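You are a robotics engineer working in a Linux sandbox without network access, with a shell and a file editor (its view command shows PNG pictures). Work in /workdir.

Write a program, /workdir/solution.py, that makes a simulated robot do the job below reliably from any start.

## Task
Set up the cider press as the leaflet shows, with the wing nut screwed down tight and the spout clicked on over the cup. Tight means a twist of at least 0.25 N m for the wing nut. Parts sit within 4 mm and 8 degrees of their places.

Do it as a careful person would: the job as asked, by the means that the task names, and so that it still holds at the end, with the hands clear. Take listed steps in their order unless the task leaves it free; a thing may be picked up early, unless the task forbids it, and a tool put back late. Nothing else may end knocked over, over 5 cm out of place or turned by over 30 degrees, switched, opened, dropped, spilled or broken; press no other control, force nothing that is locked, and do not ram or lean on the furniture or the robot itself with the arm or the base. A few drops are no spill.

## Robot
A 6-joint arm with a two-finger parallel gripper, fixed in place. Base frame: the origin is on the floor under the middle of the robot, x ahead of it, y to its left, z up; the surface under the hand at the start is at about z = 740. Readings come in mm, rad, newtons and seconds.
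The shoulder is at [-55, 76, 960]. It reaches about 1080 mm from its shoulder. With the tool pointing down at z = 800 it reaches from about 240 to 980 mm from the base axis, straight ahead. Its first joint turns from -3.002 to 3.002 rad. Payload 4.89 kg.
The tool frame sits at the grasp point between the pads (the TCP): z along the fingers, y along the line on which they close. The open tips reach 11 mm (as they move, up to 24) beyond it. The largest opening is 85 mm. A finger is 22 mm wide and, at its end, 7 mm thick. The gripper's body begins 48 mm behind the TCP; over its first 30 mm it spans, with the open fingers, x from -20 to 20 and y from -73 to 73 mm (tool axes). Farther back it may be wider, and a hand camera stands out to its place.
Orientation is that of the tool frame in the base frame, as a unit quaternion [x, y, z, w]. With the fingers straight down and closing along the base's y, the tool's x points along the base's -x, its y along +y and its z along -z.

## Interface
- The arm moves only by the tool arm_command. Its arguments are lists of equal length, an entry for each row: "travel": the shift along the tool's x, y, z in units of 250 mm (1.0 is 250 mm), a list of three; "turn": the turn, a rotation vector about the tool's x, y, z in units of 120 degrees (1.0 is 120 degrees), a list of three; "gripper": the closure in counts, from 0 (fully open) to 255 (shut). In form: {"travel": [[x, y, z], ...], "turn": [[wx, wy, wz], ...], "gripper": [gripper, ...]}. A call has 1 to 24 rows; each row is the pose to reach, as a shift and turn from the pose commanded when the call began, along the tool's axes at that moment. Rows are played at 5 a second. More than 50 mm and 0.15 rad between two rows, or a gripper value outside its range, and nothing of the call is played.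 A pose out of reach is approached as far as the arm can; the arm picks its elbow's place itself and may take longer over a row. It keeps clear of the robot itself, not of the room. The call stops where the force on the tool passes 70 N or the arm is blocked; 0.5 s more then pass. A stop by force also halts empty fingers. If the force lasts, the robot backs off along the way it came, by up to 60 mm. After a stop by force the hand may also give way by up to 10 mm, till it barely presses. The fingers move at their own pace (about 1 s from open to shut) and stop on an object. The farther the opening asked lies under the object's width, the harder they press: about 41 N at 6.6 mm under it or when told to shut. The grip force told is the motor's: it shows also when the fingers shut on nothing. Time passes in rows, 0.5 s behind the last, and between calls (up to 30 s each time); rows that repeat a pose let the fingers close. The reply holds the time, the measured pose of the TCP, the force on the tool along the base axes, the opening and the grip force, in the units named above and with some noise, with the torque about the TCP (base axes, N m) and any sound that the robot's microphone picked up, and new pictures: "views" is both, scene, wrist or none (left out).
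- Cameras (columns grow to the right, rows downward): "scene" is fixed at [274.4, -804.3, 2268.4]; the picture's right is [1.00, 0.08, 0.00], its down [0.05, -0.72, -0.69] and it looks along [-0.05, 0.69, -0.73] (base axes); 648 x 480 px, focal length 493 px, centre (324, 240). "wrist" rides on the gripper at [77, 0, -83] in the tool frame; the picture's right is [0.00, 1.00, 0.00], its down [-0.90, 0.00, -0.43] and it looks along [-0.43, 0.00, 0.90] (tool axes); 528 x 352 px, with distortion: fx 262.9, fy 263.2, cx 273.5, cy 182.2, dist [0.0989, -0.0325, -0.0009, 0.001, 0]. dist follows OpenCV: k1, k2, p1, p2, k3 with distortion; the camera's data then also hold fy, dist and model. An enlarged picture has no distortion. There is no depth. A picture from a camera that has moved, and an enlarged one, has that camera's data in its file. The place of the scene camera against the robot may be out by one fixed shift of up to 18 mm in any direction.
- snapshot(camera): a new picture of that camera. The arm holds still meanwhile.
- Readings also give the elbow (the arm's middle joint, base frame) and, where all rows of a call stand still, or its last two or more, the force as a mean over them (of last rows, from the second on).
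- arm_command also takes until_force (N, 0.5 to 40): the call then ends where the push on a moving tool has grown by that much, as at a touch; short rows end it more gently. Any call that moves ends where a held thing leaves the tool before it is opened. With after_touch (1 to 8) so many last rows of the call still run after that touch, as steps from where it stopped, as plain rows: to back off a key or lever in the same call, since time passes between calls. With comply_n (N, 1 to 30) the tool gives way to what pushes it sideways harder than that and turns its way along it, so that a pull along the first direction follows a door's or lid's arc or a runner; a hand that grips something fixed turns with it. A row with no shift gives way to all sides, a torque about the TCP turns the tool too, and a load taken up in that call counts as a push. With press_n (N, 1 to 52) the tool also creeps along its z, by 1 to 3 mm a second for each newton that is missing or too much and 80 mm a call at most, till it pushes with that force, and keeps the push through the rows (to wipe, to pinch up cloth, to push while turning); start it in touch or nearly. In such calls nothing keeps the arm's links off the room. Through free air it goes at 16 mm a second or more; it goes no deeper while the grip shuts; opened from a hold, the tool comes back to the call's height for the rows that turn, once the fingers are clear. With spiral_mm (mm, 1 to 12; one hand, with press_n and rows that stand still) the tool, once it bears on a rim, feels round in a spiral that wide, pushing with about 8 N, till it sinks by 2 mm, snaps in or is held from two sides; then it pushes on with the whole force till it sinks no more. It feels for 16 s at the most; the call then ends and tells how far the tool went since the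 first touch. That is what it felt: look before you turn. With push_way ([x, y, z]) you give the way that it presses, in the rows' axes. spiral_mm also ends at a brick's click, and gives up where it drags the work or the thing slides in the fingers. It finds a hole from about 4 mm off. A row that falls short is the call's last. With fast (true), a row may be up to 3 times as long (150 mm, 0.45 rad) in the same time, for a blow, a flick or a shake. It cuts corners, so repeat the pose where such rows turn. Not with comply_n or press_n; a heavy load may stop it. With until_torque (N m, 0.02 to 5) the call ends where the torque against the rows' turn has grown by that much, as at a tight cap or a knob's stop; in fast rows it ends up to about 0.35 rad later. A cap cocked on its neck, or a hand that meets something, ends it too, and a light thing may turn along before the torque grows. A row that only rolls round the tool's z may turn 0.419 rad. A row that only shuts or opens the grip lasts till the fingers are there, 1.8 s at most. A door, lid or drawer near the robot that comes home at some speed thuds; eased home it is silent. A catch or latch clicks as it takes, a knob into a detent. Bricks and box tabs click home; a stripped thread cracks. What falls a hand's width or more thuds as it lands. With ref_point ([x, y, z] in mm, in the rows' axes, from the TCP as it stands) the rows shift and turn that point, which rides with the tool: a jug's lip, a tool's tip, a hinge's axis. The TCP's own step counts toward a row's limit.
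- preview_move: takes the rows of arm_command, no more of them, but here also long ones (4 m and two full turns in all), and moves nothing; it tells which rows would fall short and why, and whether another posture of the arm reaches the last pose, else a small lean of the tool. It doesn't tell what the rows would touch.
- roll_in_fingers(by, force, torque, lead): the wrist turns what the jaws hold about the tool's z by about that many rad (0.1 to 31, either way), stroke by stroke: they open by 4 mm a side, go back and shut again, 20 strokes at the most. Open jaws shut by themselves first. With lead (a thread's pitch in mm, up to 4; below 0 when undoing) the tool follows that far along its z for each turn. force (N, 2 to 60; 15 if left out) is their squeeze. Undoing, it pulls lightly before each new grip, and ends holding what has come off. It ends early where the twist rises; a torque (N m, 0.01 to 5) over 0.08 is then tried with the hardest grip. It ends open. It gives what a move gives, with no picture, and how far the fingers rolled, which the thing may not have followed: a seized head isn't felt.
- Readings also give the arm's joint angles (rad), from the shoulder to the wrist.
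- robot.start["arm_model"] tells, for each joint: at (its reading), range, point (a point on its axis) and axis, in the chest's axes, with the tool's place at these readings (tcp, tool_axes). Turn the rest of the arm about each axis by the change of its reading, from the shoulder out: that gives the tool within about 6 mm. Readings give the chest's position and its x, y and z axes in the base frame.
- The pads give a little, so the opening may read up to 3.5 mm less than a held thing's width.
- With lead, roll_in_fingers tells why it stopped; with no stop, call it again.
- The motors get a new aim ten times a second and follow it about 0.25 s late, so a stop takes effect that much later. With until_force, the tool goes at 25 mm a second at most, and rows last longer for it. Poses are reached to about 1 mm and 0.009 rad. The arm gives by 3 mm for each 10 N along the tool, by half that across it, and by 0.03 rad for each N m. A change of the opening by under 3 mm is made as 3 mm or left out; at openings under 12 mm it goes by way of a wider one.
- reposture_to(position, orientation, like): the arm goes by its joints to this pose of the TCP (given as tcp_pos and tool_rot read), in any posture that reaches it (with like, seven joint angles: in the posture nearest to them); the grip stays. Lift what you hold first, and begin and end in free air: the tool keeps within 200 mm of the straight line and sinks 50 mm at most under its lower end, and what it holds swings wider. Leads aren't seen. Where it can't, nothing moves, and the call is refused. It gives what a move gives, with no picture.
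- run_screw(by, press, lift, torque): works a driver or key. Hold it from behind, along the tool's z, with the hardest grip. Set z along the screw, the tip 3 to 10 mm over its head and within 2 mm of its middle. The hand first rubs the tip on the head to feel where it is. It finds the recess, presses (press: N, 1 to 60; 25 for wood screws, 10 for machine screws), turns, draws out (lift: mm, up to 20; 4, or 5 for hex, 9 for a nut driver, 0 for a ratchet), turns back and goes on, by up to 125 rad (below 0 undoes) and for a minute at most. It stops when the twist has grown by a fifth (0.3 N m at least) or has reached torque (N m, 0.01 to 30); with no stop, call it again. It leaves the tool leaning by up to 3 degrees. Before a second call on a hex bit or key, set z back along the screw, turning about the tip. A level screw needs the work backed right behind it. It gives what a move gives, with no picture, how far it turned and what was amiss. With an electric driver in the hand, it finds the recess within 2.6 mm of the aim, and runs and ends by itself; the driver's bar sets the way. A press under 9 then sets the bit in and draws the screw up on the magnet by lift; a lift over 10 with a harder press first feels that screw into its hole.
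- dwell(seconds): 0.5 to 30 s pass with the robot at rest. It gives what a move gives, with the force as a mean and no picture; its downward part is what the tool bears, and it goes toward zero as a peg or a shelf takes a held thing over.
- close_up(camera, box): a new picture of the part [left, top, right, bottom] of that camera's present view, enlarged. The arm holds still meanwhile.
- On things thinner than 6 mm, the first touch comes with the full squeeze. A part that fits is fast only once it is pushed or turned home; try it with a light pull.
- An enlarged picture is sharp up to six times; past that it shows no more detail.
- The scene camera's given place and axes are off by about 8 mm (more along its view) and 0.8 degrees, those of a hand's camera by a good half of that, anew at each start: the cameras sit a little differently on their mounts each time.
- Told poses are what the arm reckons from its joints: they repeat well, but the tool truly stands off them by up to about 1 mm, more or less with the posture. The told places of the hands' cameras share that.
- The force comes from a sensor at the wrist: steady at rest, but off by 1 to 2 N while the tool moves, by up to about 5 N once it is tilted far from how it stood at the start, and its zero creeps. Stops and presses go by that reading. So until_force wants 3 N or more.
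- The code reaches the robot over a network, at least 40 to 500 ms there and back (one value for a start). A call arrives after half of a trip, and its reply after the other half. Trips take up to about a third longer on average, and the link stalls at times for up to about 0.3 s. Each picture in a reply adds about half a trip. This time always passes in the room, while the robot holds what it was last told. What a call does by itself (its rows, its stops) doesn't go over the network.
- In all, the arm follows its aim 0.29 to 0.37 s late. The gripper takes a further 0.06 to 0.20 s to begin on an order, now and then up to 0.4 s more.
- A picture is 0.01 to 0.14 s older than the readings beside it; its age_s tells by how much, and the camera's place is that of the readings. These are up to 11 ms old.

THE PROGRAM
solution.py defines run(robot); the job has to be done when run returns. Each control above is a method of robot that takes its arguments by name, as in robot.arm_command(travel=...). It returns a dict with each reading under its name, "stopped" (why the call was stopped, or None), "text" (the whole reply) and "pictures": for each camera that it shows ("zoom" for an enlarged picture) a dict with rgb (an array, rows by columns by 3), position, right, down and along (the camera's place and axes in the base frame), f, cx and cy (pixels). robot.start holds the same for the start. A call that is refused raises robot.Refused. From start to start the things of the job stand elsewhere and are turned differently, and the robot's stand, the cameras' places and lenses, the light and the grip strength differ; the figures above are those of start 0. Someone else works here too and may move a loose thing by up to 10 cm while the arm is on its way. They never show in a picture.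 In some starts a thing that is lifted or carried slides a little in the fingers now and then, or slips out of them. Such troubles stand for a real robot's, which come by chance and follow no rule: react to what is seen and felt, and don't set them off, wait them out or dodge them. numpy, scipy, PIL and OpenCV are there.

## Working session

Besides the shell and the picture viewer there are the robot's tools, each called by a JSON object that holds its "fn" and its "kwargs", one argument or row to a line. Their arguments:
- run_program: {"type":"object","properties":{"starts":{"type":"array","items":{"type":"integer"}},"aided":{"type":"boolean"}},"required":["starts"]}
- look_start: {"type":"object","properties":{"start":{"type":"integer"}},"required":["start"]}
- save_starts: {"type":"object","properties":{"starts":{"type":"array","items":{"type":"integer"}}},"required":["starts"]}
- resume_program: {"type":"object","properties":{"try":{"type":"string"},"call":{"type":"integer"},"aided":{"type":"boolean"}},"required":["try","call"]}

Start 0 reads:
clock: 0.0
tcp_pos: [270.3, 559.2, 1071.0]
tool_rot: [0.0, 1.0, -0.001, 0.0]
force: [0.0, 0.0, 0.0]
moment: [0.0, 0.0, 0.0]
gripper_width: 85.3
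grip_force: 0.1
joint angles: [0.984, 0.227, 0.0, 1.501, 1.726, 1.571, 0.984]
elbow: [107.0, 82.9, 1374.0]
chest position: [-0.0, -0.0, 960.1]
chest axes: [[1.0, 0.0, 0.0], [0.0, 1.0, 0.0], [0.0, 0.0, 1.0]]
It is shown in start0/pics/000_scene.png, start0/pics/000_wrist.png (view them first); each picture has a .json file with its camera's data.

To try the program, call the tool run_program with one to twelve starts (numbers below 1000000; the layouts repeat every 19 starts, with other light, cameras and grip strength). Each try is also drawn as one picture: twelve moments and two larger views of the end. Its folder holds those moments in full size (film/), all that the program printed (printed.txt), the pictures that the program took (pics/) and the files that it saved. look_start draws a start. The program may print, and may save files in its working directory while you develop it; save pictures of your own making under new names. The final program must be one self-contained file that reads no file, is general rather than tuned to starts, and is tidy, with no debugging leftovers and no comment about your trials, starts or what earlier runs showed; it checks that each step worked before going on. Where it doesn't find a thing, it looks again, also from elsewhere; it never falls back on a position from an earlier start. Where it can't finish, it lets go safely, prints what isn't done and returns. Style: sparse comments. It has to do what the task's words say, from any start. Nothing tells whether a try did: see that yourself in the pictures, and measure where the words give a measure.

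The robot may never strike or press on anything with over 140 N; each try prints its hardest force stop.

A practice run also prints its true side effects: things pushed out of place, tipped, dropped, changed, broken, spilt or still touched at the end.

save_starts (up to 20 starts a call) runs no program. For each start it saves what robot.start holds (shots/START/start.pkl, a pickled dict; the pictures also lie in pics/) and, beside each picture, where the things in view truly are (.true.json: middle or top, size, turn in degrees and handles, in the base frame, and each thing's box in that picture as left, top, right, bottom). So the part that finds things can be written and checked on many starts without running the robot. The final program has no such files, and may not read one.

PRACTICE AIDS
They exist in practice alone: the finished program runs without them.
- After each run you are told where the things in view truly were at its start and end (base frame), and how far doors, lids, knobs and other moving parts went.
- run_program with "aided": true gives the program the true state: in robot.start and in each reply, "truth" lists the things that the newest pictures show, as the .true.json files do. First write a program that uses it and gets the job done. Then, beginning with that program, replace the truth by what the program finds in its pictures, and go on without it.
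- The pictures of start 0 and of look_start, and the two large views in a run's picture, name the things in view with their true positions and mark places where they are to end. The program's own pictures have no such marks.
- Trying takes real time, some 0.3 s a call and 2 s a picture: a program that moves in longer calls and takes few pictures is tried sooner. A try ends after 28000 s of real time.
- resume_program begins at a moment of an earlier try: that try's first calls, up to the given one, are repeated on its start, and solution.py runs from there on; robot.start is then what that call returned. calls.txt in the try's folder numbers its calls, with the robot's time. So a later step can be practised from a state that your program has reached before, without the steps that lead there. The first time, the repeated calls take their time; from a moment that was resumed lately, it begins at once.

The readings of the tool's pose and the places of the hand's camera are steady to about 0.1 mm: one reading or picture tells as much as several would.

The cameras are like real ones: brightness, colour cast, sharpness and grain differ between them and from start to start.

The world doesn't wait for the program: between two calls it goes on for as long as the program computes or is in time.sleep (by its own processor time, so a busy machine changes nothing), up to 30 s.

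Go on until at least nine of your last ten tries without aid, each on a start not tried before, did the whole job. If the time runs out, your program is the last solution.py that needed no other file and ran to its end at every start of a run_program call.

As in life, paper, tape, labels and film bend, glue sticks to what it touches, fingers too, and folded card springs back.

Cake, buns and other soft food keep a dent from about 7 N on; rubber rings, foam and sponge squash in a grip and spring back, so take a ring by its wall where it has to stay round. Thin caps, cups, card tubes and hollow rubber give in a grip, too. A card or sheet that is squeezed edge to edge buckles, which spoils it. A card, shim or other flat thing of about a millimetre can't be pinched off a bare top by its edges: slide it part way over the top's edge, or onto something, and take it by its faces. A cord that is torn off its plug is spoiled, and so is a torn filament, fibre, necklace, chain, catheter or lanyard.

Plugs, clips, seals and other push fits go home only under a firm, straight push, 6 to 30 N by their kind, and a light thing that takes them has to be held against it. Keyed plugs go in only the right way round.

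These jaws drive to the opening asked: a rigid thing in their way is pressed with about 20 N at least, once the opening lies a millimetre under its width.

```bash
cd /workdir; ls -laR . | head -50; cat start0/pics/*.json; nproc; free -g; python3 -c "import cv2, scipy, numpy; print(cv2.__version__, scipy.__version__, numpy.__version__)"; pip list 2>/dev/null
```

```text
.:
total 16
drwxr-xr-x  4 agent agent 4096 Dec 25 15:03 .
drwxr-xr-x 22 root  root  4096 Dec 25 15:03 ..
drwxr-xr-x  2 agent agent 4096 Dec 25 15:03 pics
drwxr-xr-x  3 agent agent 4096 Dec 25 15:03 start0

./pics:
total 8
drwxr-xr-x 2 agent agent 4096 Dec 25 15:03 .
drwxr-xr-x 4 agent agent 4096 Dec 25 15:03 ..

./start0:
total 12
drwxr-xr-x 3 agent agent 4096 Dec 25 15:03 .
drwxr-xr-x 4 agent agent 4096 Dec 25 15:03 ..
drwxr-xr-x 2 agent agent 4096 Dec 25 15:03 pics

./start0/pics:
total 856
drwxr-xr-x 2 agent agent   4096 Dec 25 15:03 .
drwxr-xr-x 3 agent agent   4096 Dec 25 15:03 ..
-rw-r--r-- 1 agent agent    195 Jan  1  1970 000_scene.json
-rw-r--r-- 1 agent agent 552380 Jan  1  1970 000_scene.png
-rw-r--r-- 1 agent agent    272 Jan  1  1970 000_wrist.json
-rw-r--r-- 1 agent agent 304922 Jan  1  1970 000_wrist.png
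{"position": [274.4, -804.3, 2268.4], "right": [0.9972, 0.0753, 0.0], "down": [0.0547, -0.7246, -0.687], "along": [-0.0517, 0.6851, -0.7266], "f": 492.8, "cx": 324.0, "cy": 240.0, "age_s": 0.097}{"position": [192.1, 559.6, 1153.9], "right": [0.0006, 1.0, -0.0024], "down": [0.9028, 0.0006, 0.4301], "along": [0.4301, -0.0024, -0.9028], "f": 262.9, "cx": 273.5, "cy": 182.2, "fy": 263.2, "dist": [0.0989, -0.0325, -0.0009, 0.001, 0], "model": "radial", "age_s": 0.041}2
               total        used        free      shared  buff/cache   available
Mem:               3           0           3           0           0           3
Swap:              0           0           0
4.12.0 1.16.1 2.3.5
```

View /workdir/start0/pics/000_scene.png

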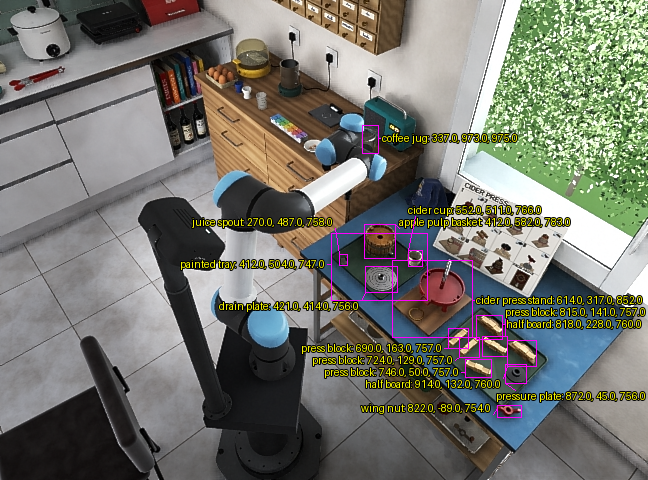

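View /workdir/start0/pics/000_wrist.png

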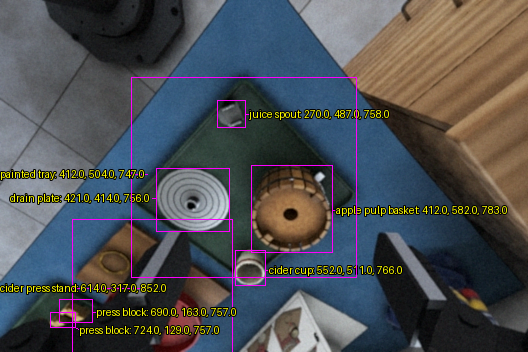

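{"fn": "save_starts", "kwargs": {
  "starts": [0,1,2,3,4,5,6,7,8,9,10,11,12,13,14,15,16,17,18]
}}

```text
shots/0: start.pkl, pics/000_scene.true.json, pics/000_wrist.true.json
shots/1: start.pkl, pics/000_scene.true.json, pics/000_wrist.true.json
shots/2: start.pkl, pics/000_scene.true.json, pics/000_wrist.true.json
shots/3: start.pkl, pics/000_scene.true.json, pics/000_wrist.true.json
shots/4: start.pkl, pics/000_scene.true.json, pics/000_wrist.true.json
shots/5: start.pkl, pics/000_scene.true.json, pics/000_wrist.true.json
shots/6: start.pkl, pics/000_scene.true.json, pics/000_wrist.true.json
shots/7: start.pkl, pics/000_scene.true.json, pics/000_wrist.true.json
shots/8: start.pkl, pics/000_scene.true.json, pics/000_wrist.true.json
shots/9: start.pkl, pics/000_scene.true.json, pics/000_wrist.true.json
shots/10: start.pkl, pics/000_scene.true.json, pics/000_wrist.true.json
shots/11: start.pkl, pics/000_scene.true.json, pics/000_wrist.true.json
shots/12: start.pkl, pics/000_scene.true.json, pics/000_wrist.true.json
shots/13: start.pkl, pics/000_scene.true.json, pics/000_wrist.true.json
shots/14: start.pkl, pics/000_scene.true.json, pics/000_wrist.true.json
shots/15: start.pkl, pics/000_scene.true.json, pics/000_wrist.true.json
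shots/16: start.pkl, pics/000_scene.true.json, pics/000_wrist.true.json
shots/17: start.pkl, pics/000_scene.true.json, pics/000_wrist.true.json
shots/18: start.pkl, pics/000_scene.true.json, pics/000_wrist.true.json
```

```bash
cd /workdir; cat > solution.py <<'E'
def run(robot):
    print(robot.start.keys())
    for k,v in robot.start.items():
        if k!='pictures': print(k,v)
    robot.close_up(camera='scene', box=[445,175,575,300])
    robot.close_up(camera='scene', box=[385,245,495,345])
    robot.close_up(camera='scene', box=[325,215,435,305])
    r=robot.close_up(camera='scene', box=[435,305,555,425])
    print({k:v for k,v in r.items() if k!='pictures'})
    print({k:(v if k!='rgb' else v.shape) for k,v in r['pictures']['zoom'].items()})
E
```

```text
(no output)
```

{"fn": "run_program", "kwargs": {
  "starts": [0],
  "aided": true
}}

```text
start 0: the program ran to its end; ended at 3 s after 4 calls; force stops 0; side effects: none; picture: runs/002_start0/film.png
truly, at the start (base frame, mm): cider press stand middle [614.0, 317.0, 852.0], turned -45.0 degrees; drain plate middle [421.0, 414.0, 756.0], turned -45.0 degrees; apple pulp basket middle [412.0, 582.0, 783.0], turned -45.0 degrees; half board middle [818.0, 228.0, 760.0], turned -45.0 degrees; half board middle [914.0, 132.0, 760.0], turned -45.0 degrees; press block middle [690.0, 163.0, 757.0], turned 45.0 degrees; press block middle [724.0, 129.0, 757.0], turned 45.0 degrees; press block middle [746.0, 50.0, 757.0], turned -24.0 degrees; press block middle [815.0, 141.0, 757.0], turned 147.0 degrees; pressure plate middle [872.0, 45.0, 756.0], turned -45.0 degrees; cider cup middle [552.0, 511.0, 766.0], turned 120.0 degrees; wing nut middle [822.0, -89.0, 754.0], turned -3.0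 degrees; juice spout middle [270.0, 487.0, 758.0], turned 22.0 degrees; painted tray middle [412.0, 504.0, 747.0], turned -45.0 degrees; coffee jug middle [337.0, 973.0, 975.0], turned 45.0 degrees
truly, at the end (base frame, mm): cider press stand middle [614.0, 317.0, 852.0], turned -45.0 degrees; drain plate middle [421.0, 414.0, 756.0], turned -45.0 degrees; apple pulp basket middle [412.0, 582.0, 783.0], turned -45.0 degrees; half board middle [818.0, 228.0, 760.0], turned -45.0 degrees; half board middle [914.0, 132.0, 760.0], turned -45.0 degrees; press block middle [690.0, 163.0, 757.0], turned 45.0 degrees; press block middle [724.0, 129.0, 757.0], turned 45.0 degrees; press block middle [746.0, 50.0, 757.0], turned -24.0 degrees; press block middle [815.0, 141.0, 757.0], turned 147.0 degrees; pressure plate middle [872.0, 45.0, 756.0], turned -45.0 degrees; cider cup middle [552.0, 511.0, 766.0], turned 120.0 degrees; wing nut middle [822.0, -89.0, 754.0], turned -3.0 degrees; juice spout middle [270.0, 487.0, 758.0], turned 22.0 degrees; painted tray middle [412.0, 504.0, 747.0], turned -45.0 degrees; coffee jug middle [337.0, 973.0, 975.0], turned 45.0 degrees
of its own', '4.00 times; it has an f, cx and cy of its own': '', 'truth': [{'name': 'cider press stand', 'centre': [614.0, 317.0, 852.0], 'size': [180.0, 248.0, 224.0], 'yaw': -45.0, 'tilt': 0, 'foot_top_z': [740.0, 963.0]}, {'name': 'drain plate', 'centre': [421.0, 414.0, 756.0], 'size': [122.0, 122.0, 20.0], 'yaw': -45.0, 'tilt': 0, 'foot_top_z': [746.0, 766.0]}, {'name': 'apple pulp basket', 'centre': [412.0, 582.0, 783.0], 'size': [148.0, 119.0, 75.0], 'yaw': -45.0, 'tilt': 0, 'foot_top_z': [746.0, 821.0]}, {'name': 'half board', 'centre': [818.0, 228.0, 760.0], 'size': [104.0, 44.0, 28.0], 'yaw':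 -45.0, 'tilt': 0, 'foot_top_z': [746.0, 774.0]}, {'name': 'half board', 'centre': [914.0, 132.0, 760.0], 'size': [104.0, 44.0, 28.0], 'yaw': -45.0, 'tilt': 0, 'foot_top_z': [746.0, 774.0]}, {'name': 'press block', 'centre': [690.0, 163.0, 757.0], 'size': [82.0, 18.0, 22.0], 'yaw': 45.0, 'tilt': 0, 'foot_top_z': [746.0, 768.0]}, {'name': 'press block', 'centre': [724.0, 129.0, 757.0], 'size': [82.0, 18.0, 22.0], 'yaw': 45.0, 'tilt': 0, 'foot_top_z': [746.0, 768.0]}, {'name': 'press block', 'centre': [746.0, 50.0, 757.0], 'size': [82.0, 18.0, 22.0], 'yaw': -24.0, 'tilt': 0, 'foot_top_z': [746.0, 768.0]}, {'name': 'press block', 'centre': [815.0, 141.0, 757.0], 'size': [82.0, 18.0, 22.0], 'yaw': 147.0, 'tilt': 0, 'foot_top_z': [746.0, 768.0]}, {'name': 'pressure plate', 'centre': [872.0, 45.0, 756.0], 'size': [66.0, 64.0, 20.0], 'yaw': -45.0, 'tilt': 0, 'foot_top_z': [746.0, 766.0]}, {'name': 'cider cup', 'centre': [552.0, 511.0, 766.0], 'size': [55.0, 54.0, 40.0], 'yaw': 120.0, 'tilt': 0, 'foot_top_z': [746.0, 786.0]}, {'name': 'wing nut', 'centre': [822.0, -89.0, 754.0], 'size': [74.0, 27.0, 29.0], 'yaw': -3.0, 'tilt': 0, 'foot_top_z': [740.0, 769.0]}, {'name': 'juice spout', 'centre': [270.0, 487.0, 758.0], 'size': [28.0, 36.0, 24.0], 'yaw': 22.0, 'tilt': 0, 'foot_top_z': [746.0, 770.0]}, {'name': 'painted tray', 'centre': [412.0, 504.0, 747.0], 'size': [290.0, 270.0, 14.0], 'yaw': -45.0, 'tilt': 0, 'foot_top_z': [740.0, 754.0]}, {'name': 'coffee jug', 'centre': [337.0, 973.0, 975.0], 'size': [129.0, 90.0, 150.0], 'yaw': 45.0, 'tilt': 0, 'foot_top_z': [900.0, 1050.0], 'handles': [[378.0, 1014.0, 985.0]]}]}
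{'position': array([ 274.4, -804.3, 2268.4]), 'right': array([0.9972, 0.0753, 0.    ]), 'down': array([ 0.0547, -0.7246, -0.687 ]), 'along': array([-0.0517,  0.6851, -0.7266]), 'f': 1971.3, 'cx': -360.0, 'cy': -260.0, 'age_s': 0.055, 'rgb': (480, 648, 3)}
```

```bash
cd /workdir; ls -R runs | head -50; cat runs/002_start0/printed.txt | cut -c1-1500 | head -30; cat runs/002_start0/calls.txt; cat shots/0/pics/000_wrist.true.json
```

```text
runs:
002_start0

runs/002_start0:
calls.txt
film
film.png
pics
printed.txt
solution.py

runs/002_start0/film:
00_0s.png
01_0s.png
02_0s.png
03_0s.png
04_0s.png
05_0s.png
06_3s.png
07_3s.png
08_3s.png
09_3s.png
10_3s.png
11_3s.png

runs/002_start0/pics:
000_scene.json
000_scene.png
000_wrist.json
000_wrist.png
001_zoom.json
001_zoom.png
002_zoom.json
002_zoom.png
003_zoom.json
003_zoom.png
004_zoom.json
004_zoom.png
dict_keys(['stopped', 'text', 'clock', 'tcp_pos', 'tool_rot', 'force', 'moment', 'gripper_width', 'grip_force', 'joint angles', 'elbow', 'chest position', 'chest axes', 'truth', 'pictures', 'arm_model'])
stopped None
text clock: 0.0
tcp_pos: [270.3, 559.2, 1071.0]
tool_rot: [0.0, 1.0, -0.001, 0.0]
force: [0.0, 0.0, 0.0]
moment: [0.0, 0.0, 0.0]
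gripper_width: 85.3
grip_force: 0.1
joint angles: [0.984, 0.227, 0.0, 1.501, 1.726, 1.571, 0.984]
elbow: [107.0, 82.9, 1374.0]
chest position: [-0.0, -0.0, 960.1]
chest axes: [[1.0, 0.0, 0.0], [0.0, 1.0, 0.0], [0.0, 0.0, 1.0]]
clock 0.0
tcp_pos [270.3, 559.2, 1071.0]
tool_rot [0.0, 1.0, -0.001, 0.0]
force [0.0, 0.0, 0.0]
moment [0.0, 0.0, 0.0]
gripper_width 85.3
grip_force 0.1
joint angles [0.984, 0.227, 0.0, 1.501, 1.726, 1.571, 0.984]
elbow [107.0, 82.9, 1374.0]
chest position [-0.0, -0.0, 960.1]
chest axes [[1.0, 0.0, 0.0], [0.0, 1.0, 0.0], [0.0, 0.0, 1.0]]
truth [{'name': 'cider press stand', 'centre': [614.0, 317.0, 852.0], 'size': [180.0, 248.0, 224.0], 'yaw': -45.0, 'tilt': 0, 'foot_top_z': [740.0, 963.0]}, {'name': 'drain plate', 'centre': [421.0, 414.0, 756.0], 'size': [122.0, 122.0, 20.0], 'yaw': -45.0, 'tilt': 0, 'foot_top_z': [746.0, 766.0]}, {'name': 'apple pulp basket', 'centre': [412.0, 582.0, 783.0], 'size': [148.0, 119.0, 75.0], 'yaw': -45.0, 'tilt': 0, 'foot_top_z': [746.0, 821.0]}, {'name': 'half board', 'centre': [818.0, 228.0, 760.0], 'size': [104.0, 44.0, 28.0], 'yaw': -45.0, 'tilt': 0, 'foot_top_z': [746.0, 774.0]}, {'name': 'half board', 'centre': [914.0, 132.0, 760.0], 'size': [104.0, 44.0, 28.0], 'yaw': -45.0, 'tilt': 0, 'foot_top_z': [746.0, 774.0]}, {'name': 'press block', 'centre': [690.0, 163.0, 757.0], 'size': [82.0, 18.0, 22.0], 'yaw': 45.0, 'tilt': 0, 'foot_top_z': [746.0, 768.0]}, {'name': 'press block', 'centre': [724.0, 129.0, 757.0], 'size': [82.0, 18.0, 22.0], 'yaw': 45.0, 'tilt': 0, 'foot_top_z': [746.0, 768.0]}, {'name': 'press block', 'centre': [746.0, 50.0, 757.0], 'size': [82.0, 18.0, 22.0], 'yaw': -24.0, 'tilt': 0, 'foot_top_z': [746.0, 768.0]}, {'name': 'press block', 'centre': [815.0, 141.0, 757.0], 'size': [82.0, 18.0, 22.0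], 'yaw': 147.0, 'tilt': 0, 'foot_top_z': [746.0, 768.0]}, {'name': 'pressure plate', 'centre': [872.0, 45.0, 756.0], 'size': [66.0, 64.0, 20.0], 'yaw': -45.0, 'tilt': 0, 'foot_top_z': [746.0, 766.0]}, {'name': 'cider cup', 'centre': [552.0, 511.0, 766.0], 'size': [5
arm_model {'at': [0.98489, 0.22637, 0.0, 1.50133, 1.72613, 1.57097, 0.98506], 'range': [[-2.96706, 2.96706], [-1.65806, 1.95477], [0.0, 0.0], [0.03491, 2.86234], [-1.15192, 4.76475], [-2.96706, 2.96706], [-3.05433, 3.05433]], 'point': [[60.0, 0.0, 0.0], [-55.0, 76.3, 0.0], [-55.0, 76.3, 0.0], [106.9, 83.3, 414.2], [321.0, 405.9, 353.0], [215.2, 476.2, 353.0], [270.4, 559.4, 252.8]], 'axis': [[0.0, 0.0, 1.0], [-0.8332, 0.5529, 0.0], [0.0, 0.0, 0.0], [-0.8332, 0.5529, 0.0], [0.8332, -0.5529, 0.0], [-0.5529, -0.8332, 0.0014], [-0.0007, -0.0012, -1.0]], 'slides': [False, False, False, False, False, False, False], 'tcp': [270.3, 559.2, 110.8], 'tool_axes': [[-1.0, 0.0002, 0.0007], [0.0002, 1.0, -0.0012], [-0.0007, -0.0012, -1.0]]}
{'stopped': None, 'text': '4.00 times; it has an f, cx and cy of its own', '4.00 times; it has an f, cx and cy of its own': '', 'truth': [{'name': 'cider press stand', 'centre': [614.0, 317.0, 852.0], 'size': [180.0, 248.0, 224.0], 'yaw': -45.0, 'tilt': 0, 'foot_top_z': [740.0, 963.0]}, {'name': 'drain plate', 'centre': [421.0, 414.0, 756.0], 'size': [122.0, 122.0, 20.0], 'yaw': -45.0, 'tilt': 0, 'foot_top_z': [746.0, 766.0]}, {'name': 'apple pulp basket', 'centre': [412.0, 582.0, 783.0], 'size': [148.0, 119.0, 75.0], 'yaw': -45.0, 'tilt': 0, 'foot_top_z': [746.0, 821.0]}, {'name': 'half board', 'centre': [818.0, 228.0, 760.0], 'size': [104.0, 44.0, 28.0], 'yaw': -45.0, 'tilt': 0, 'foot_top_z': [746.0, 774.0]}, {'name': 'half board', 'centre': [914.0, 132.0, 760.0], 'size': [104.0, 44.0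, 28.0], 'yaw': -45.0, 'tilt': 0, 'foot_top_z': [746.0, 774.0]}, {'name': 'press block', 'centre': [690.0, 163.0, 757.0], 'size': [82.0, 18.0, 22.0], 'yaw': 45.0, 'tilt': 0, 'foot_top_z': [746.0, 768.0]}, {'name': 'press block', 'centre': [724.0, 129.0, 757.0], 'size': [82.0, 18.0, 22.0], 'yaw': 45.0, 'tilt': 0, 'foot_top_z': [746.0, 768.0]}, {'name': 'press block', 'centre': [746.0, 50.0, 757.0], 'size': [82.0, 18.0, 22.0], 'yaw': -24.0, 'tilt': 0, 'foot_top_z': [746.0, 768.0]}, {'name': 'press block', 'centre': [815.0, 141.0, 757.0], 'size': [82.0, 18.0, 22.0], 'yaw': 147.0, 'tilt': 0, 'foot_top_z': [746.0, 768.0]}, {'name': 'pressure plate', 'centre': [872.0, 45.0, 756.0], 'size': [66.0, 64.
{'position': array([ 274.4, -804.3, 2268.4]), 'right': array([0.9972, 0.0753, 0.    ]), 'down': array([ 0.0547, -0.7246, -0.687 ]), 'along': array([-0.0517,  0.6851, -0.7266]), 'f': 1971.3, 'cx': -360.0, 'cy': -260.0, 'age_s': 0.055, 'rgb': (480, 648, 3)}
1 0.2 s close_up
2 0.9 s close_up
3 1.5 s close_up
4 2.1 s close_up
{"time_s": 0.0, "things": [{"name": "cider press stand", "centre": [614.0, 317.0, 852.0], "size": [180.0, 248.0, 224.0], "yaw": -45.0, "tilt": 0, "foot_top_z": [740.0, 963.0], "box": [72, 219, 232, 359]}, {"name": "drain plate", "centre": [421.0, 414.0, 756.0], "size": [122.0, 122.0, 20.0], "yaw": -45.0, "tilt": 0, "foot_top_z": [746.0, 766.0], "box": [156, 168, 229, 231]}, {"name": "apple pulp basket", "centre": [412.0, 582.0, 783.0], "size": [148.0, 119.0, 75.0], "yaw": -45.0, "tilt": 0, "foot_top_z": [746.0, 821.0], "box": [251, 165, 332, 252]}, {"name": "half board", "centre": [818.0, 228.0, 760.0], "size": [104.0, 44.0, 28.0], "yaw": -45.0, "tilt": 0, "foot_top_z": [746.0, 774.0]}, {"name": "half board", "centre": [914.0, 132.0, 760.0], "size": [104.0, 44.0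, 28.0], "yaw": -45.0, "tilt": 0, "foot_top_z": [746.0, 774.0]}, {"name": "press block", "centre": [690.0, 163.0, 757.0], "size": [82.0, 18.0, 22.0], "yaw": 45.0, "tilt": 0, "foot_top_z": [746.0, 768.0], "box": [59, 299, 92, 322]}, {"name": "press block", "centre": [724.0, 129.0, 757.0], "size": [82.0, 18.0, 22.0], "yaw": 45.0, "tilt": 0, "foot_top_z": [746.0, 768.0], "box": [50, 312, 75, 327]}, {"name": "press block", "centre": [746.0, 50.0, 757.0], "size": [82.0, 18.0, 22.0], "yaw": -24.0, "tilt": 0, "foot_top_z": [746.0, 768.0]}, {"name": "press block", "centre": [815.0, 141.0, 757.0], "size": [82.0, 18.0, 22.0], "yaw": 147.0, "tilt": 0, "foot_top_z": [746.0, 768.0]}, {"name": "pressure plate", "centre": [872.0, 45.0, 756.0], "size": [66.0, 64.0, 20.0], "yaw": -45.0, "tilt": 0, "foot_top_z": [746.0, 766.0]}, {"name": "cider cup", "centre": [552.0, 511.0, 766.0], "size": [55.0, 54.0, 40.0], "yaw": 120.0, "tilt": 0, "foot_top_z": [746.0, 786.0], "box": [235, 250, 265, 285]}, {"name": "wing nut", "centre": [822.0, -89.0, 754.0], "size": [74.0, 27.0, 29.0], "yaw": -3.0, "tilt": 0, "foot_top_z": [740.0, 769.0]}, {"name": "juice spout", "centre": [270.0, 487.0, 758.0], "size": [28.0, 36.0, 24.0], "yaw": 22.0, "tilt": 0, "foot_top_z": [746.0, 770.0], "box": [217, 100, 245, 127]}, {"name": "painted tray", "centre": [412.0, 504.0, 747.0], "size": [290.0, 270.0, 14.0], "yaw": -45.0, "tilt": 0, "foot_top_z": [740.0, 754.0], "box": [131, 77, 356, 277]}, {"name": "coffee jug", "centre": [337.0, 973.0, 975.0], "size": [129.0, 90.0, 150.0], "yaw": 45.0, "tilt": 0, "foot_top_z": [900.0, 1050.0], "handles": [[378.0, 1014.0, 985.0]]}]}
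```

View /workdir/runs/002_start0/pics/001_zoom.png

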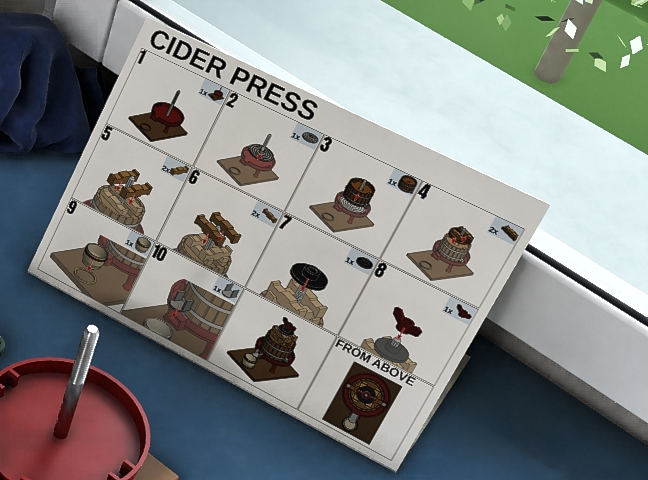

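View /workdir/runs/002_start0/pics/002_zoom.png

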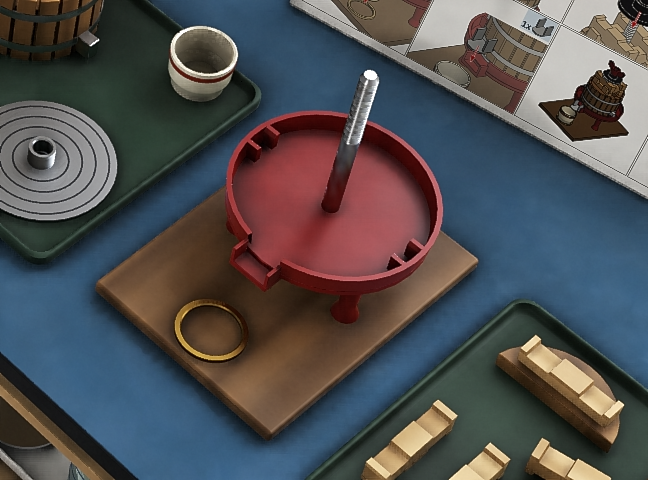

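View /workdir/runs/002_start0/pics/003_zoom.png

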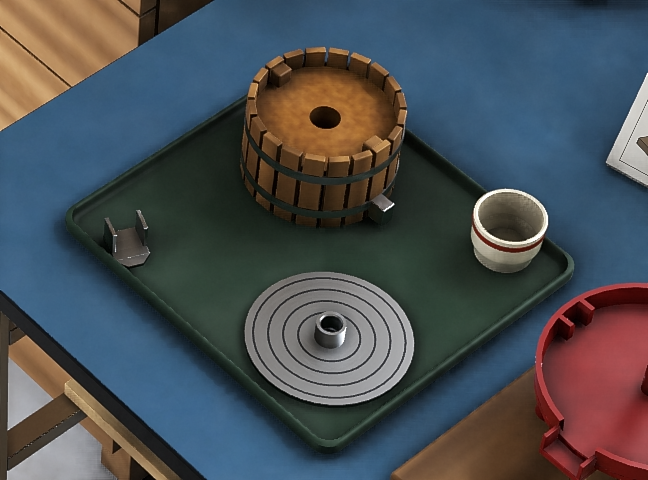

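View /workdir/runs/002_start0/pics/004_zoom.png

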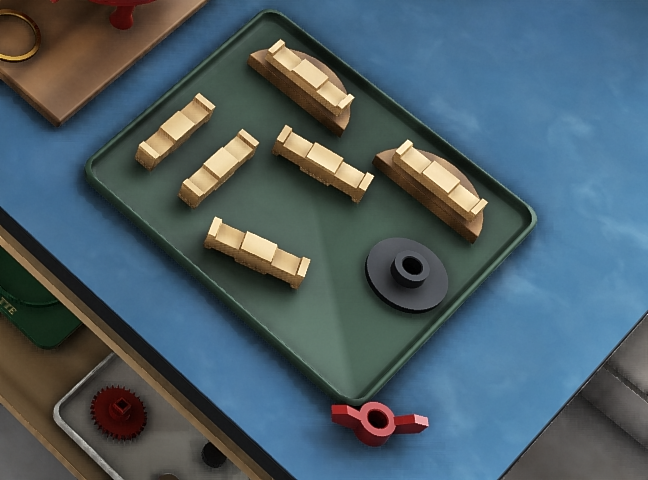

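View /workdir/runs/002_start0/film.png

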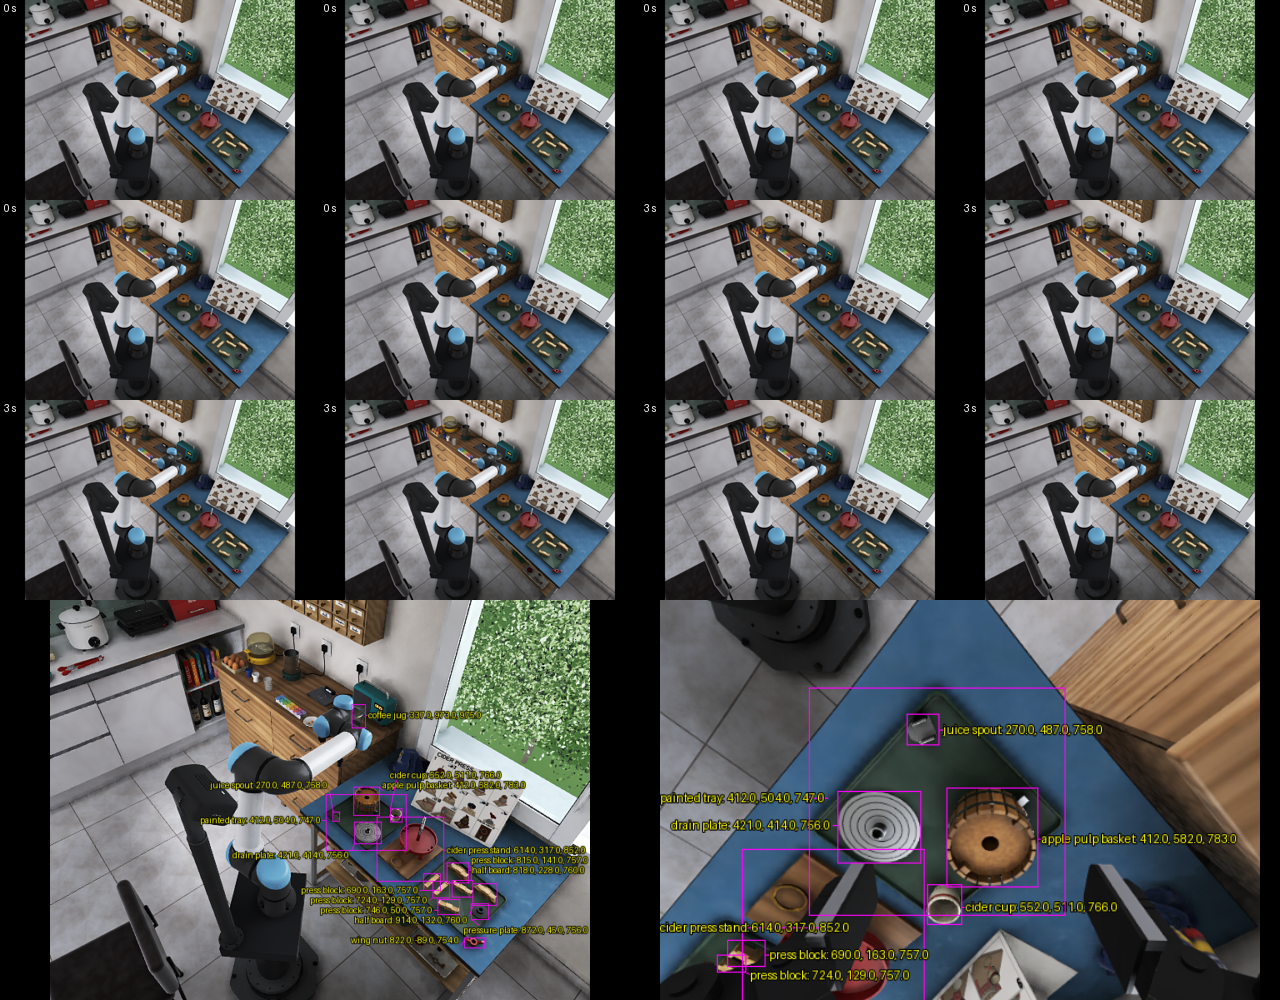

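```bash
cd /workdir; cat > /tmp/a.py <<'E'
import pickle, json, numpy as np, cv2
ims=[];ws=[]
for s in range(19):
    d=pickle.load(open(f'shots/{s}/start.pkl','rb'))
    t=json.load(open(f'shots/{s}/pics/000_scene.true.json'))['things']
    print('==',s,d['tcp_pos'],d['tool_rot'],d['joint angles'],d['chest position'],d['pictures']['scene']['position'],d['pictures']['scene']['f'], d['pictures']['wrist']['f'])
    for x in t: print('   ',x['name'],x['centre'],x['size'],x['yaw'],x['tilt'],x['foot_top_z'])
    ims.append(d['pictures']['scene']['rgb']); ws.append(d['pictures']['wrist']['rgb'])
ims.append(ims[0]*0); ws.append(ws[0]*0)
for k in range(0,20,6):
    l=ims[k:k+6]
    while len(l)<6:l.append(ims[0]*0)
    cv2.imwrite(f'pics/sc{k}.png',np.vstack([np.hstack(l[:3]),np.hstack(l[3:])])[...,::-1])
cv2.imwrite('pics/ws.png',np.vstack([np.hstack(ws[i:i+4]) for i in range(0,20,4)])[...,::-1])
E
python3 /tmp/a.py > /tmp/a.txt; grep '==' /tmp/a.txt; grep stand /tmp/a.txt; sed -n 17,66p /tmp/a.txt
```

```text
== 0 [270.3, 559.2, 1071.0] [0.0, 1.0, -0.001, 0.0] [0.984, 0.227, 0.0, 1.501, 1.726, 1.571, 0.984] [-0.0, -0.0, 960.1] [ 274.4 -804.3 2268.4] 492.8 262.9
== 1 [587.0, -145.6, 1074.3] [0.0, 1.0, 0.0, 0.0] [-0.517, 0.103, 0.0, 1.637, 1.742, 1.571, -0.517] [0.1, 0.1, 960.0] [ 678.6 -721.6 2166.8] 458.7 262.9
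== 2 [556.1, -130.7, 1039.0] [0.0, 1.0, 0.0, 0.0] [-0.522, 0.04, 0.0, 1.798, 1.838, 1.571, -0.522] [0.1, -0.0, 960.0] [ 842.4 -994.6 1337.6] 659.4 262.9
== 3 [348.6, 263.4, 1004.0] [-0.002, 1.0, 0.0, -0.001] [0.389, -0.246, 0.0, 2.145, 1.895, 1.569, 0.387] [-0.0, -0.1, 960.0] [ 493.8 -340.9 2246.5] 338.0 262.9
== 4 [491.1, 270.8, 1009.1] [0.0, 1.0, 0.0, -0.001] [0.295, 0.054, 0.0, 1.864, 1.915, 1.571, 0.293] [-0.0, 0.0, 960.1] [ 359.3 -236.1 2283.2] 334.4 262.9
== 5 [593.4, 129.0, 1039.6] [0.0, 1.0, -0.001, -0.001] [-0.009, 0.126, 0.0, 1.703, 1.827, 1.573, -0.009] [-0.1, -0.2, 959.9] [  177.3 -1274.3  1672.6] 486.6 262.9
== 6 [556.2, 69.1, 1012.3] [0.0, 1.0, 0.0, 0.0] [-0.133, 0.031, 0.0, 1.88, 1.911, 1.571, -0.133] [0.0, -0.0, 959.7] [ 789.5 -495.7 1931.4] 333.9 262.9
== 7 [522.1, 204.8, 1006.6] [0.0, 1.0, 0.001, 0.001] [0.148, 0.045, 0.0, 1.88, 1.927, 1.571, 0.148] [0.2, 0.0, 960.1] [  85.3 -905.5 2245.1] 523.8 262.9
== 8 [556.6, 63.7, 1039.7] [0.0, 1.0, -0.001, 0.0] [-0.143, 0.01, 0.0, 1.827, 1.838, 1.573, -0.141] [0.1, 0.2, 960.3] [ 689.9 -819.1 2111.4] 437.7 262.9
== 9 [560.0, 15.3, 1022.4] [0.001, 1.0, 0.0, -0.001] [-0.241, 0.023, 0.0, 1.861, 1.881, 1.571, -0.237] [-0.0, -0.1, 960.0] [ 539.6 -237.4 2222.7] 303.8 262.9
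== 10 [558.8, 43.4, 1052.4] [0.0, 1.0, 0.0, 0.0] [-0.183, 0.003, 0.0, 1.801, 1.805, 1.571, -0.183] [-0.2, 0.0, 960.1] [ 510.8 -396.7 2021.2] 344.3 262.9
== 11 [366.5, 452.6, 1064.8] [-0.001, 1.0, 0.0, 0.0] [0.728, 0.106, 0.0, 1.66, 1.766, 1.571, 0.726] [-0.0, 0.0, 960.1] [ 257.1 -338.5 2266.7] 380.9 262.9
== 12 [532.9, -170.5, 1081.0] [-0.001, 1.0, 0.0, 0.0] [-0.616, -0.007, 0.0, 1.735, 1.73, 1.571, -0.616] [0.0, 0.0, 959.9] [ 594.9 -278.5 2106.5] 319.2 262.9
== 13 [326.8, 398.5, 1068.3] [-0.001, 1.0, 0.0, 0.0] [0.698, -0.058, 0.0, 1.819, 1.761, 1.571, 0.696] [-0.2, -0.1, 959.8] [ 476.  -192.8 2176.5] 335.3 262.9
== 14 [559.6, -39.2, 1090.3] [-0.001, 1.0, 0.0, -0.001] [-0.349, -0.012, 0.0, 1.717, 1.705, 1.571, -0.351] [-0.0, 0.1, 959.9] [ 199.7 -825.4 2328.4] 523.5 262.9
== 15 [535.0, 165.8, 1009.7] [0.0, 1.0, 0.0, 0.0] [0.066, 0.038, 0.0, 1.88, 1.918, 1.571, 0.068] [-0.0, 0.1, 960.0] [ 192.6 -351.  2230.6] 386.1 262.9
== 16 [567.2, 110.5, 1062.9] [0.001, 1.0, 0.0, 0.0] [-0.047, 0.042, 0.0, 1.733, 1.775, 1.571, -0.045] [-0.1, 0.1, 960.0] [-1776.   1101.   2185.8] 430.0 262.9
== 17 [284.1, 396.5, 1020.8] [0.0, 1.0, 0.0, 0.0] [0.757, -0.089, 0.0, 1.972, 1.881, 1.571, 0.757] [0.1, -0.2, 960.0] [ 228.8 -496.2 2182.7] 384.2 262.9
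== 18 [581.4, -107.0, 1006.2] [0.0, 1.0, 0.0, 0.0] [-0.457, 0.11, 0.0, 1.81, 1.92, 1.571, -0.457] [-0.1, -0.0, 959.9] [  375.7 -1609.8  1496. ] 634.1 262.9
    cider press stand [614.0, 317.0, 852.0] [180.0, 248.0, 224.0] -45.0 0 [740.0, 963.0]
    cider press stand [649.0, 282.0, 852.0] [180.0, 248.0, 224.0] -45.0 0 [740.0, 963.0]
    cider press stand [649.0, 352.0, 852.0] [180.0, 248.0, 224.0] -45.0 0 [740.0, 963.0]
    cider press stand [755.0, 246.0, 852.0] [180.0, 248.0, 224.0] -45.0 0 [740.0, 963.0]
    cider press stand [614.0, 317.0, 852.0] [180.0, 248.0, 224.0] -45.0 0 [740.0, 963.0]
    cider press stand [684.0, 175.0, 852.0] [180.0, 248.0, 224.0] -45.0 0 [740.0, 963.0]
    cider press stand [614.0, 175.0, 852.0] [180.0, 248.0, 224.0] -45.0 0 [740.0, 963.0]
    cider press stand [578.0, 281.0, 852.0] [180.0, 248.0, 224.0] -45.0 0 [740.0, 963.0]
    cider press stand [578.0, 211.0, 852.0] [180.0, 248.0, 224.0] -45.0 0 [740.0, 963.0]
    cider press stand [578.0, 352.0, 852.0] [180.0, 248.0, 224.0] -45.0 0 [740.0, 963.0]
    cider press stand [614.0, 387.0, 852.0] [180.0, 248.0, 224.0] -45.0 0 [740.0, 963.0]
    cider press stand [649.0, 282.0, 852.0] [180.0, 248.0, 224.0] -45.0 0 [740.0, 963.0]
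    cider press stand [614.0, 388.0, 852.0] [180.0, 248.0, 224.0] -45.0 0 [740.0, 963.0]
    cider press stand [649.0, 423.0, 852.0] [180.0, 248.0, 224.0] -45.0 0 [740.0, 963.0]
    cider press stand [649.0, 282.0, 852.0] [180.0, 248.0, 224.0] -45.0 0 [740.0, 963.0]
    cider press stand [614.0, 388.0, 852.0] [180.0, 248.0, 224.0] -45.0 0 [740.0, 963.0]
    cider press stand [578.0, 282.0, 852.0] [180.0, 248.0, 224.0] -45.0 0 [740.0, 963.0]
    cider press stand [649.0, 211.0, 852.0] [180.0, 248.0, 224.0] -45.0 0 [740.0, 963.0]
    cider press stand [649.0, 211.0, 852.0] [180.0, 248.0, 224.0] -45.0 0 [740.0, 963.0]
== 1 [587.0, -145.6, 1074.3] [0.0, 1.0, 0.0, 0.0] [-0.517, 0.103, 0.0, 1.637, 1.742, 1.571, -0.517] [0.1, 0.1, 960.0] [ 678.6 -721.6 2166.8] 458.7 262.9
    cider press stand [649.0, 282.0, 852.0] [180.0, 248.0, 224.0] -45.0 0 [740.0, 963.0]
    drain plate [423.0, 379.0, 756.0] [122.0, 122.0, 20.0] -52.0 0 [746.0, 766.0]
    apple pulp basket [435.0, 547.0, 783.0] [148.0, 119.0, 75.0] -52.0 0 [746.0, 821.0]
    half board [853.0, 193.0, 760.0] [104.0, 44.0, 28.0] -45.0 0 [746.0, 774.0]
    half board [949.0, 97.0, 760.0] [104.0, 44.0, 28.0] -45.0 0 [746.0, 774.0]
    press block [725.0, 127.0, 757.0] [82.0, 18.0, 22.0] 45.0 0 [746.0, 768.0]
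    press block [729.0, 84.0, 757.0] [82.0, 18.0, 22.0] -132.0 0 [746.0, 768.0]
    press block [813.0, 81.0, 757.0] [82.0, 18.0, 22.0] -152.0 0 [746.0, 768.0]
    press block [827.0, 26.0, 757.0] [82.0, 18.0, 22.0] 45.0 0 [746.0, 768.0]
    pressure plate [907.0, 9.0, 756.0] [66.0, 64.0, 20.0] -45.0 0 [746.0, 766.0]
    cider cup [544.0, 473.0, 766.0] [55.0, 54.0, 40.0] 115.0 0 [746.0, 786.0]
    wing nut [708.0, -16.0, 754.0] [74.0, 27.0, 29.0] -33.0 0 [740.0, 769.0]
    juice spout [352.0, 471.0, 758.0] [28.0, 36.0, 24.0] -135.0 0 [746.0, 770.0]
== 2 [556.1, -130.7, 1039.0] [0.0, 1.0, 0.0, 0.0] [-0.522, 0.04, 0.0, 1.798, 1.838, 1.571, -0.522] [0.1, -0.0, 960.0] [ 842.4 -994.6 1337.6] 659.4 262.9
    cider press stand [649.0, 352.0, 852.0] [180.0, 248.0, 224.0] -45.0 0 [740.0, 963.0]
    drain plate [456.0, 449.0, 756.0] [122.0, 122.0, 20.0] -45.0 0 [746.0, 766.0]
    apple pulp basket [447.0, 617.0, 783.0] [148.0, 119.0, 75.0] -45.0 0 [746.0, 821.0]
    half board [853.0, 264.0, 760.0] [104.0, 44.0, 28.0] -45.0 0 [746.0, 774.0]
    half board [949.0, 167.0, 760.0] [104.0, 44.0, 28.0] -45.0 0 [746.0, 774.0]
    press block [725.0, 198.0, 757.0] [82.0, 18.0, 22.0] 45.0 0 [746.0, 768.0]
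    press block [759.0, 164.0, 757.0] [82.0, 18.0, 22.0] 45.0 0 [746.0, 768.0]
    press block [968.0, 38.0, 751.0] [82.0, 18.0, 22.0] 33.0 0 [740.0, 762.0]
    press block [835.0, 115.0, 757.0] [82.0, 18.0, 22.0] 56.0 0 [746.0, 768.0]
    pressure plate [907.0, 80.0, 756.0] [66.0, 64.0, 20.0] -45.0 0 [746.0, 766.0]
    cider cup [564.0, 529.0, 766.0] [55.0, 54.0, 40.0] -45.0 0 [746.0, 786.0]
    wing nut [815.0, -56.0, 756.0] [74.0, 27.0, 29.0] -160.0 7 [737.0, 775.0]
    juice spout [370.0, 553.0, 758.0] [28.0, 36.0, 24.0] 132.0 0 [746.0, 770.0]
== 3 [348.6, 263.4, 1004.0] [-0.002, 1.0, 0.0, -0.001] [0.389, -0.246, 0.0, 2.145, 1.895, 1.569, 0.387] [-0.0, -0.1, 960.0] [ 493.8 -340.9 2246.5] 338.0 262.9
    cider press stand [755.0, 246.0, 852.0] [180.0, 248.0, 224.0] -45.0 0 [740.0, 963.0]
    drain plate [562.0, 343.0, 756.0] [122.0, 122.0, 20.0] -45.0 0 [746.0, 766.0]
    apple pulp basket [553.0, 511.0, 783.0] [148.0, 119.0, 75.0] -45.0 0 [746.0, 821.0]
    half board [959.0, 158.0, 760.0] [104.0, 44.0, 28.0] -45.0 0 [746.0, 774.0]
    half board [1055.0, 61.0, 760.0] [104.0, 44.0, 28.0] -45.0 0 [746.0, 774.0]
    press block [832.0, 92.0, 757.0] [82.0, 18.0, 22.0] 45.0 0 [746.0, 768.0]
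    press block [865.0, 58.0, 757.0] [82.0, 18.0, 22.0] 45.0 0 [746.0, 768.0]
    press block [899.0, 24.0, 757.0] [82.0, 18.0, 22.0] 45.0 0 [746.0, 768.0]
    press block [933.0, -10.0, 757.0] [82.0, 18.0, 22.0] 45.0 0 [746.0, 768.0]
    pressure plate [1013.0, -26.0, 756.0] [66.0, 64.0, 20.0] -45.0 0 [746.0, 766.0]
    cider cup [670.0, 423.0, 766.0] [55.0, 54.0, 40.0] -45.0 0 [746.0, 786.0]
    wing nut [899.0, -127.0, 757.0] [74.0, 27.0, 29.0] -11.0 10 [736.0, 778.0]
    juice spout [435.0, 473.0, 758.0] [28.0, 36.0, 24.0] 145.0 0 [746.0, 770.0]
    painted tray [554.0, 434.0, 747.0] [290.0, 270.0, 14.0] -45.0 0 [740.0, 754.0]
== 4 [491.1, 270.8, 1009.1] [0.0, 1.0, 0.0, -0.001] [0.295, 0.054, 0.0, 1.864, 1.915, 1.571, 0.293] [-0.0, 0.0, 960.1] [ 359.3 -236.1 2283.2] 334.4 262.9
    cider press stand [614.0, 317.0, 852.0] [180.0, 248.0, 224.0] -45.0 0 [740.0, 963.0]
    drain plate [404.0, 413.0, 756.0] [122.0, 122.0, 20.0] -41.0 0 [746.0, 766.0]
    apple pulp basket [385.0, 580.0, 783.0] [148.0, 119.0, 75.0] -41.0 0 [746.0, 821.0]
    half board [818.0, 228.0, 760.0] [104.0, 44.0, 28.0] -45.0 0 [746.0, 774.0]
    half board [914.0, 132.0, 760.0] [104.0, 44.0, 28.0] -45.0 0 [746.0, 774.0]
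    press block [689.0, 175.0, 757.0] [82.0, 18.0, 22.0] -137.0 0 [746.0, 768.0]
```

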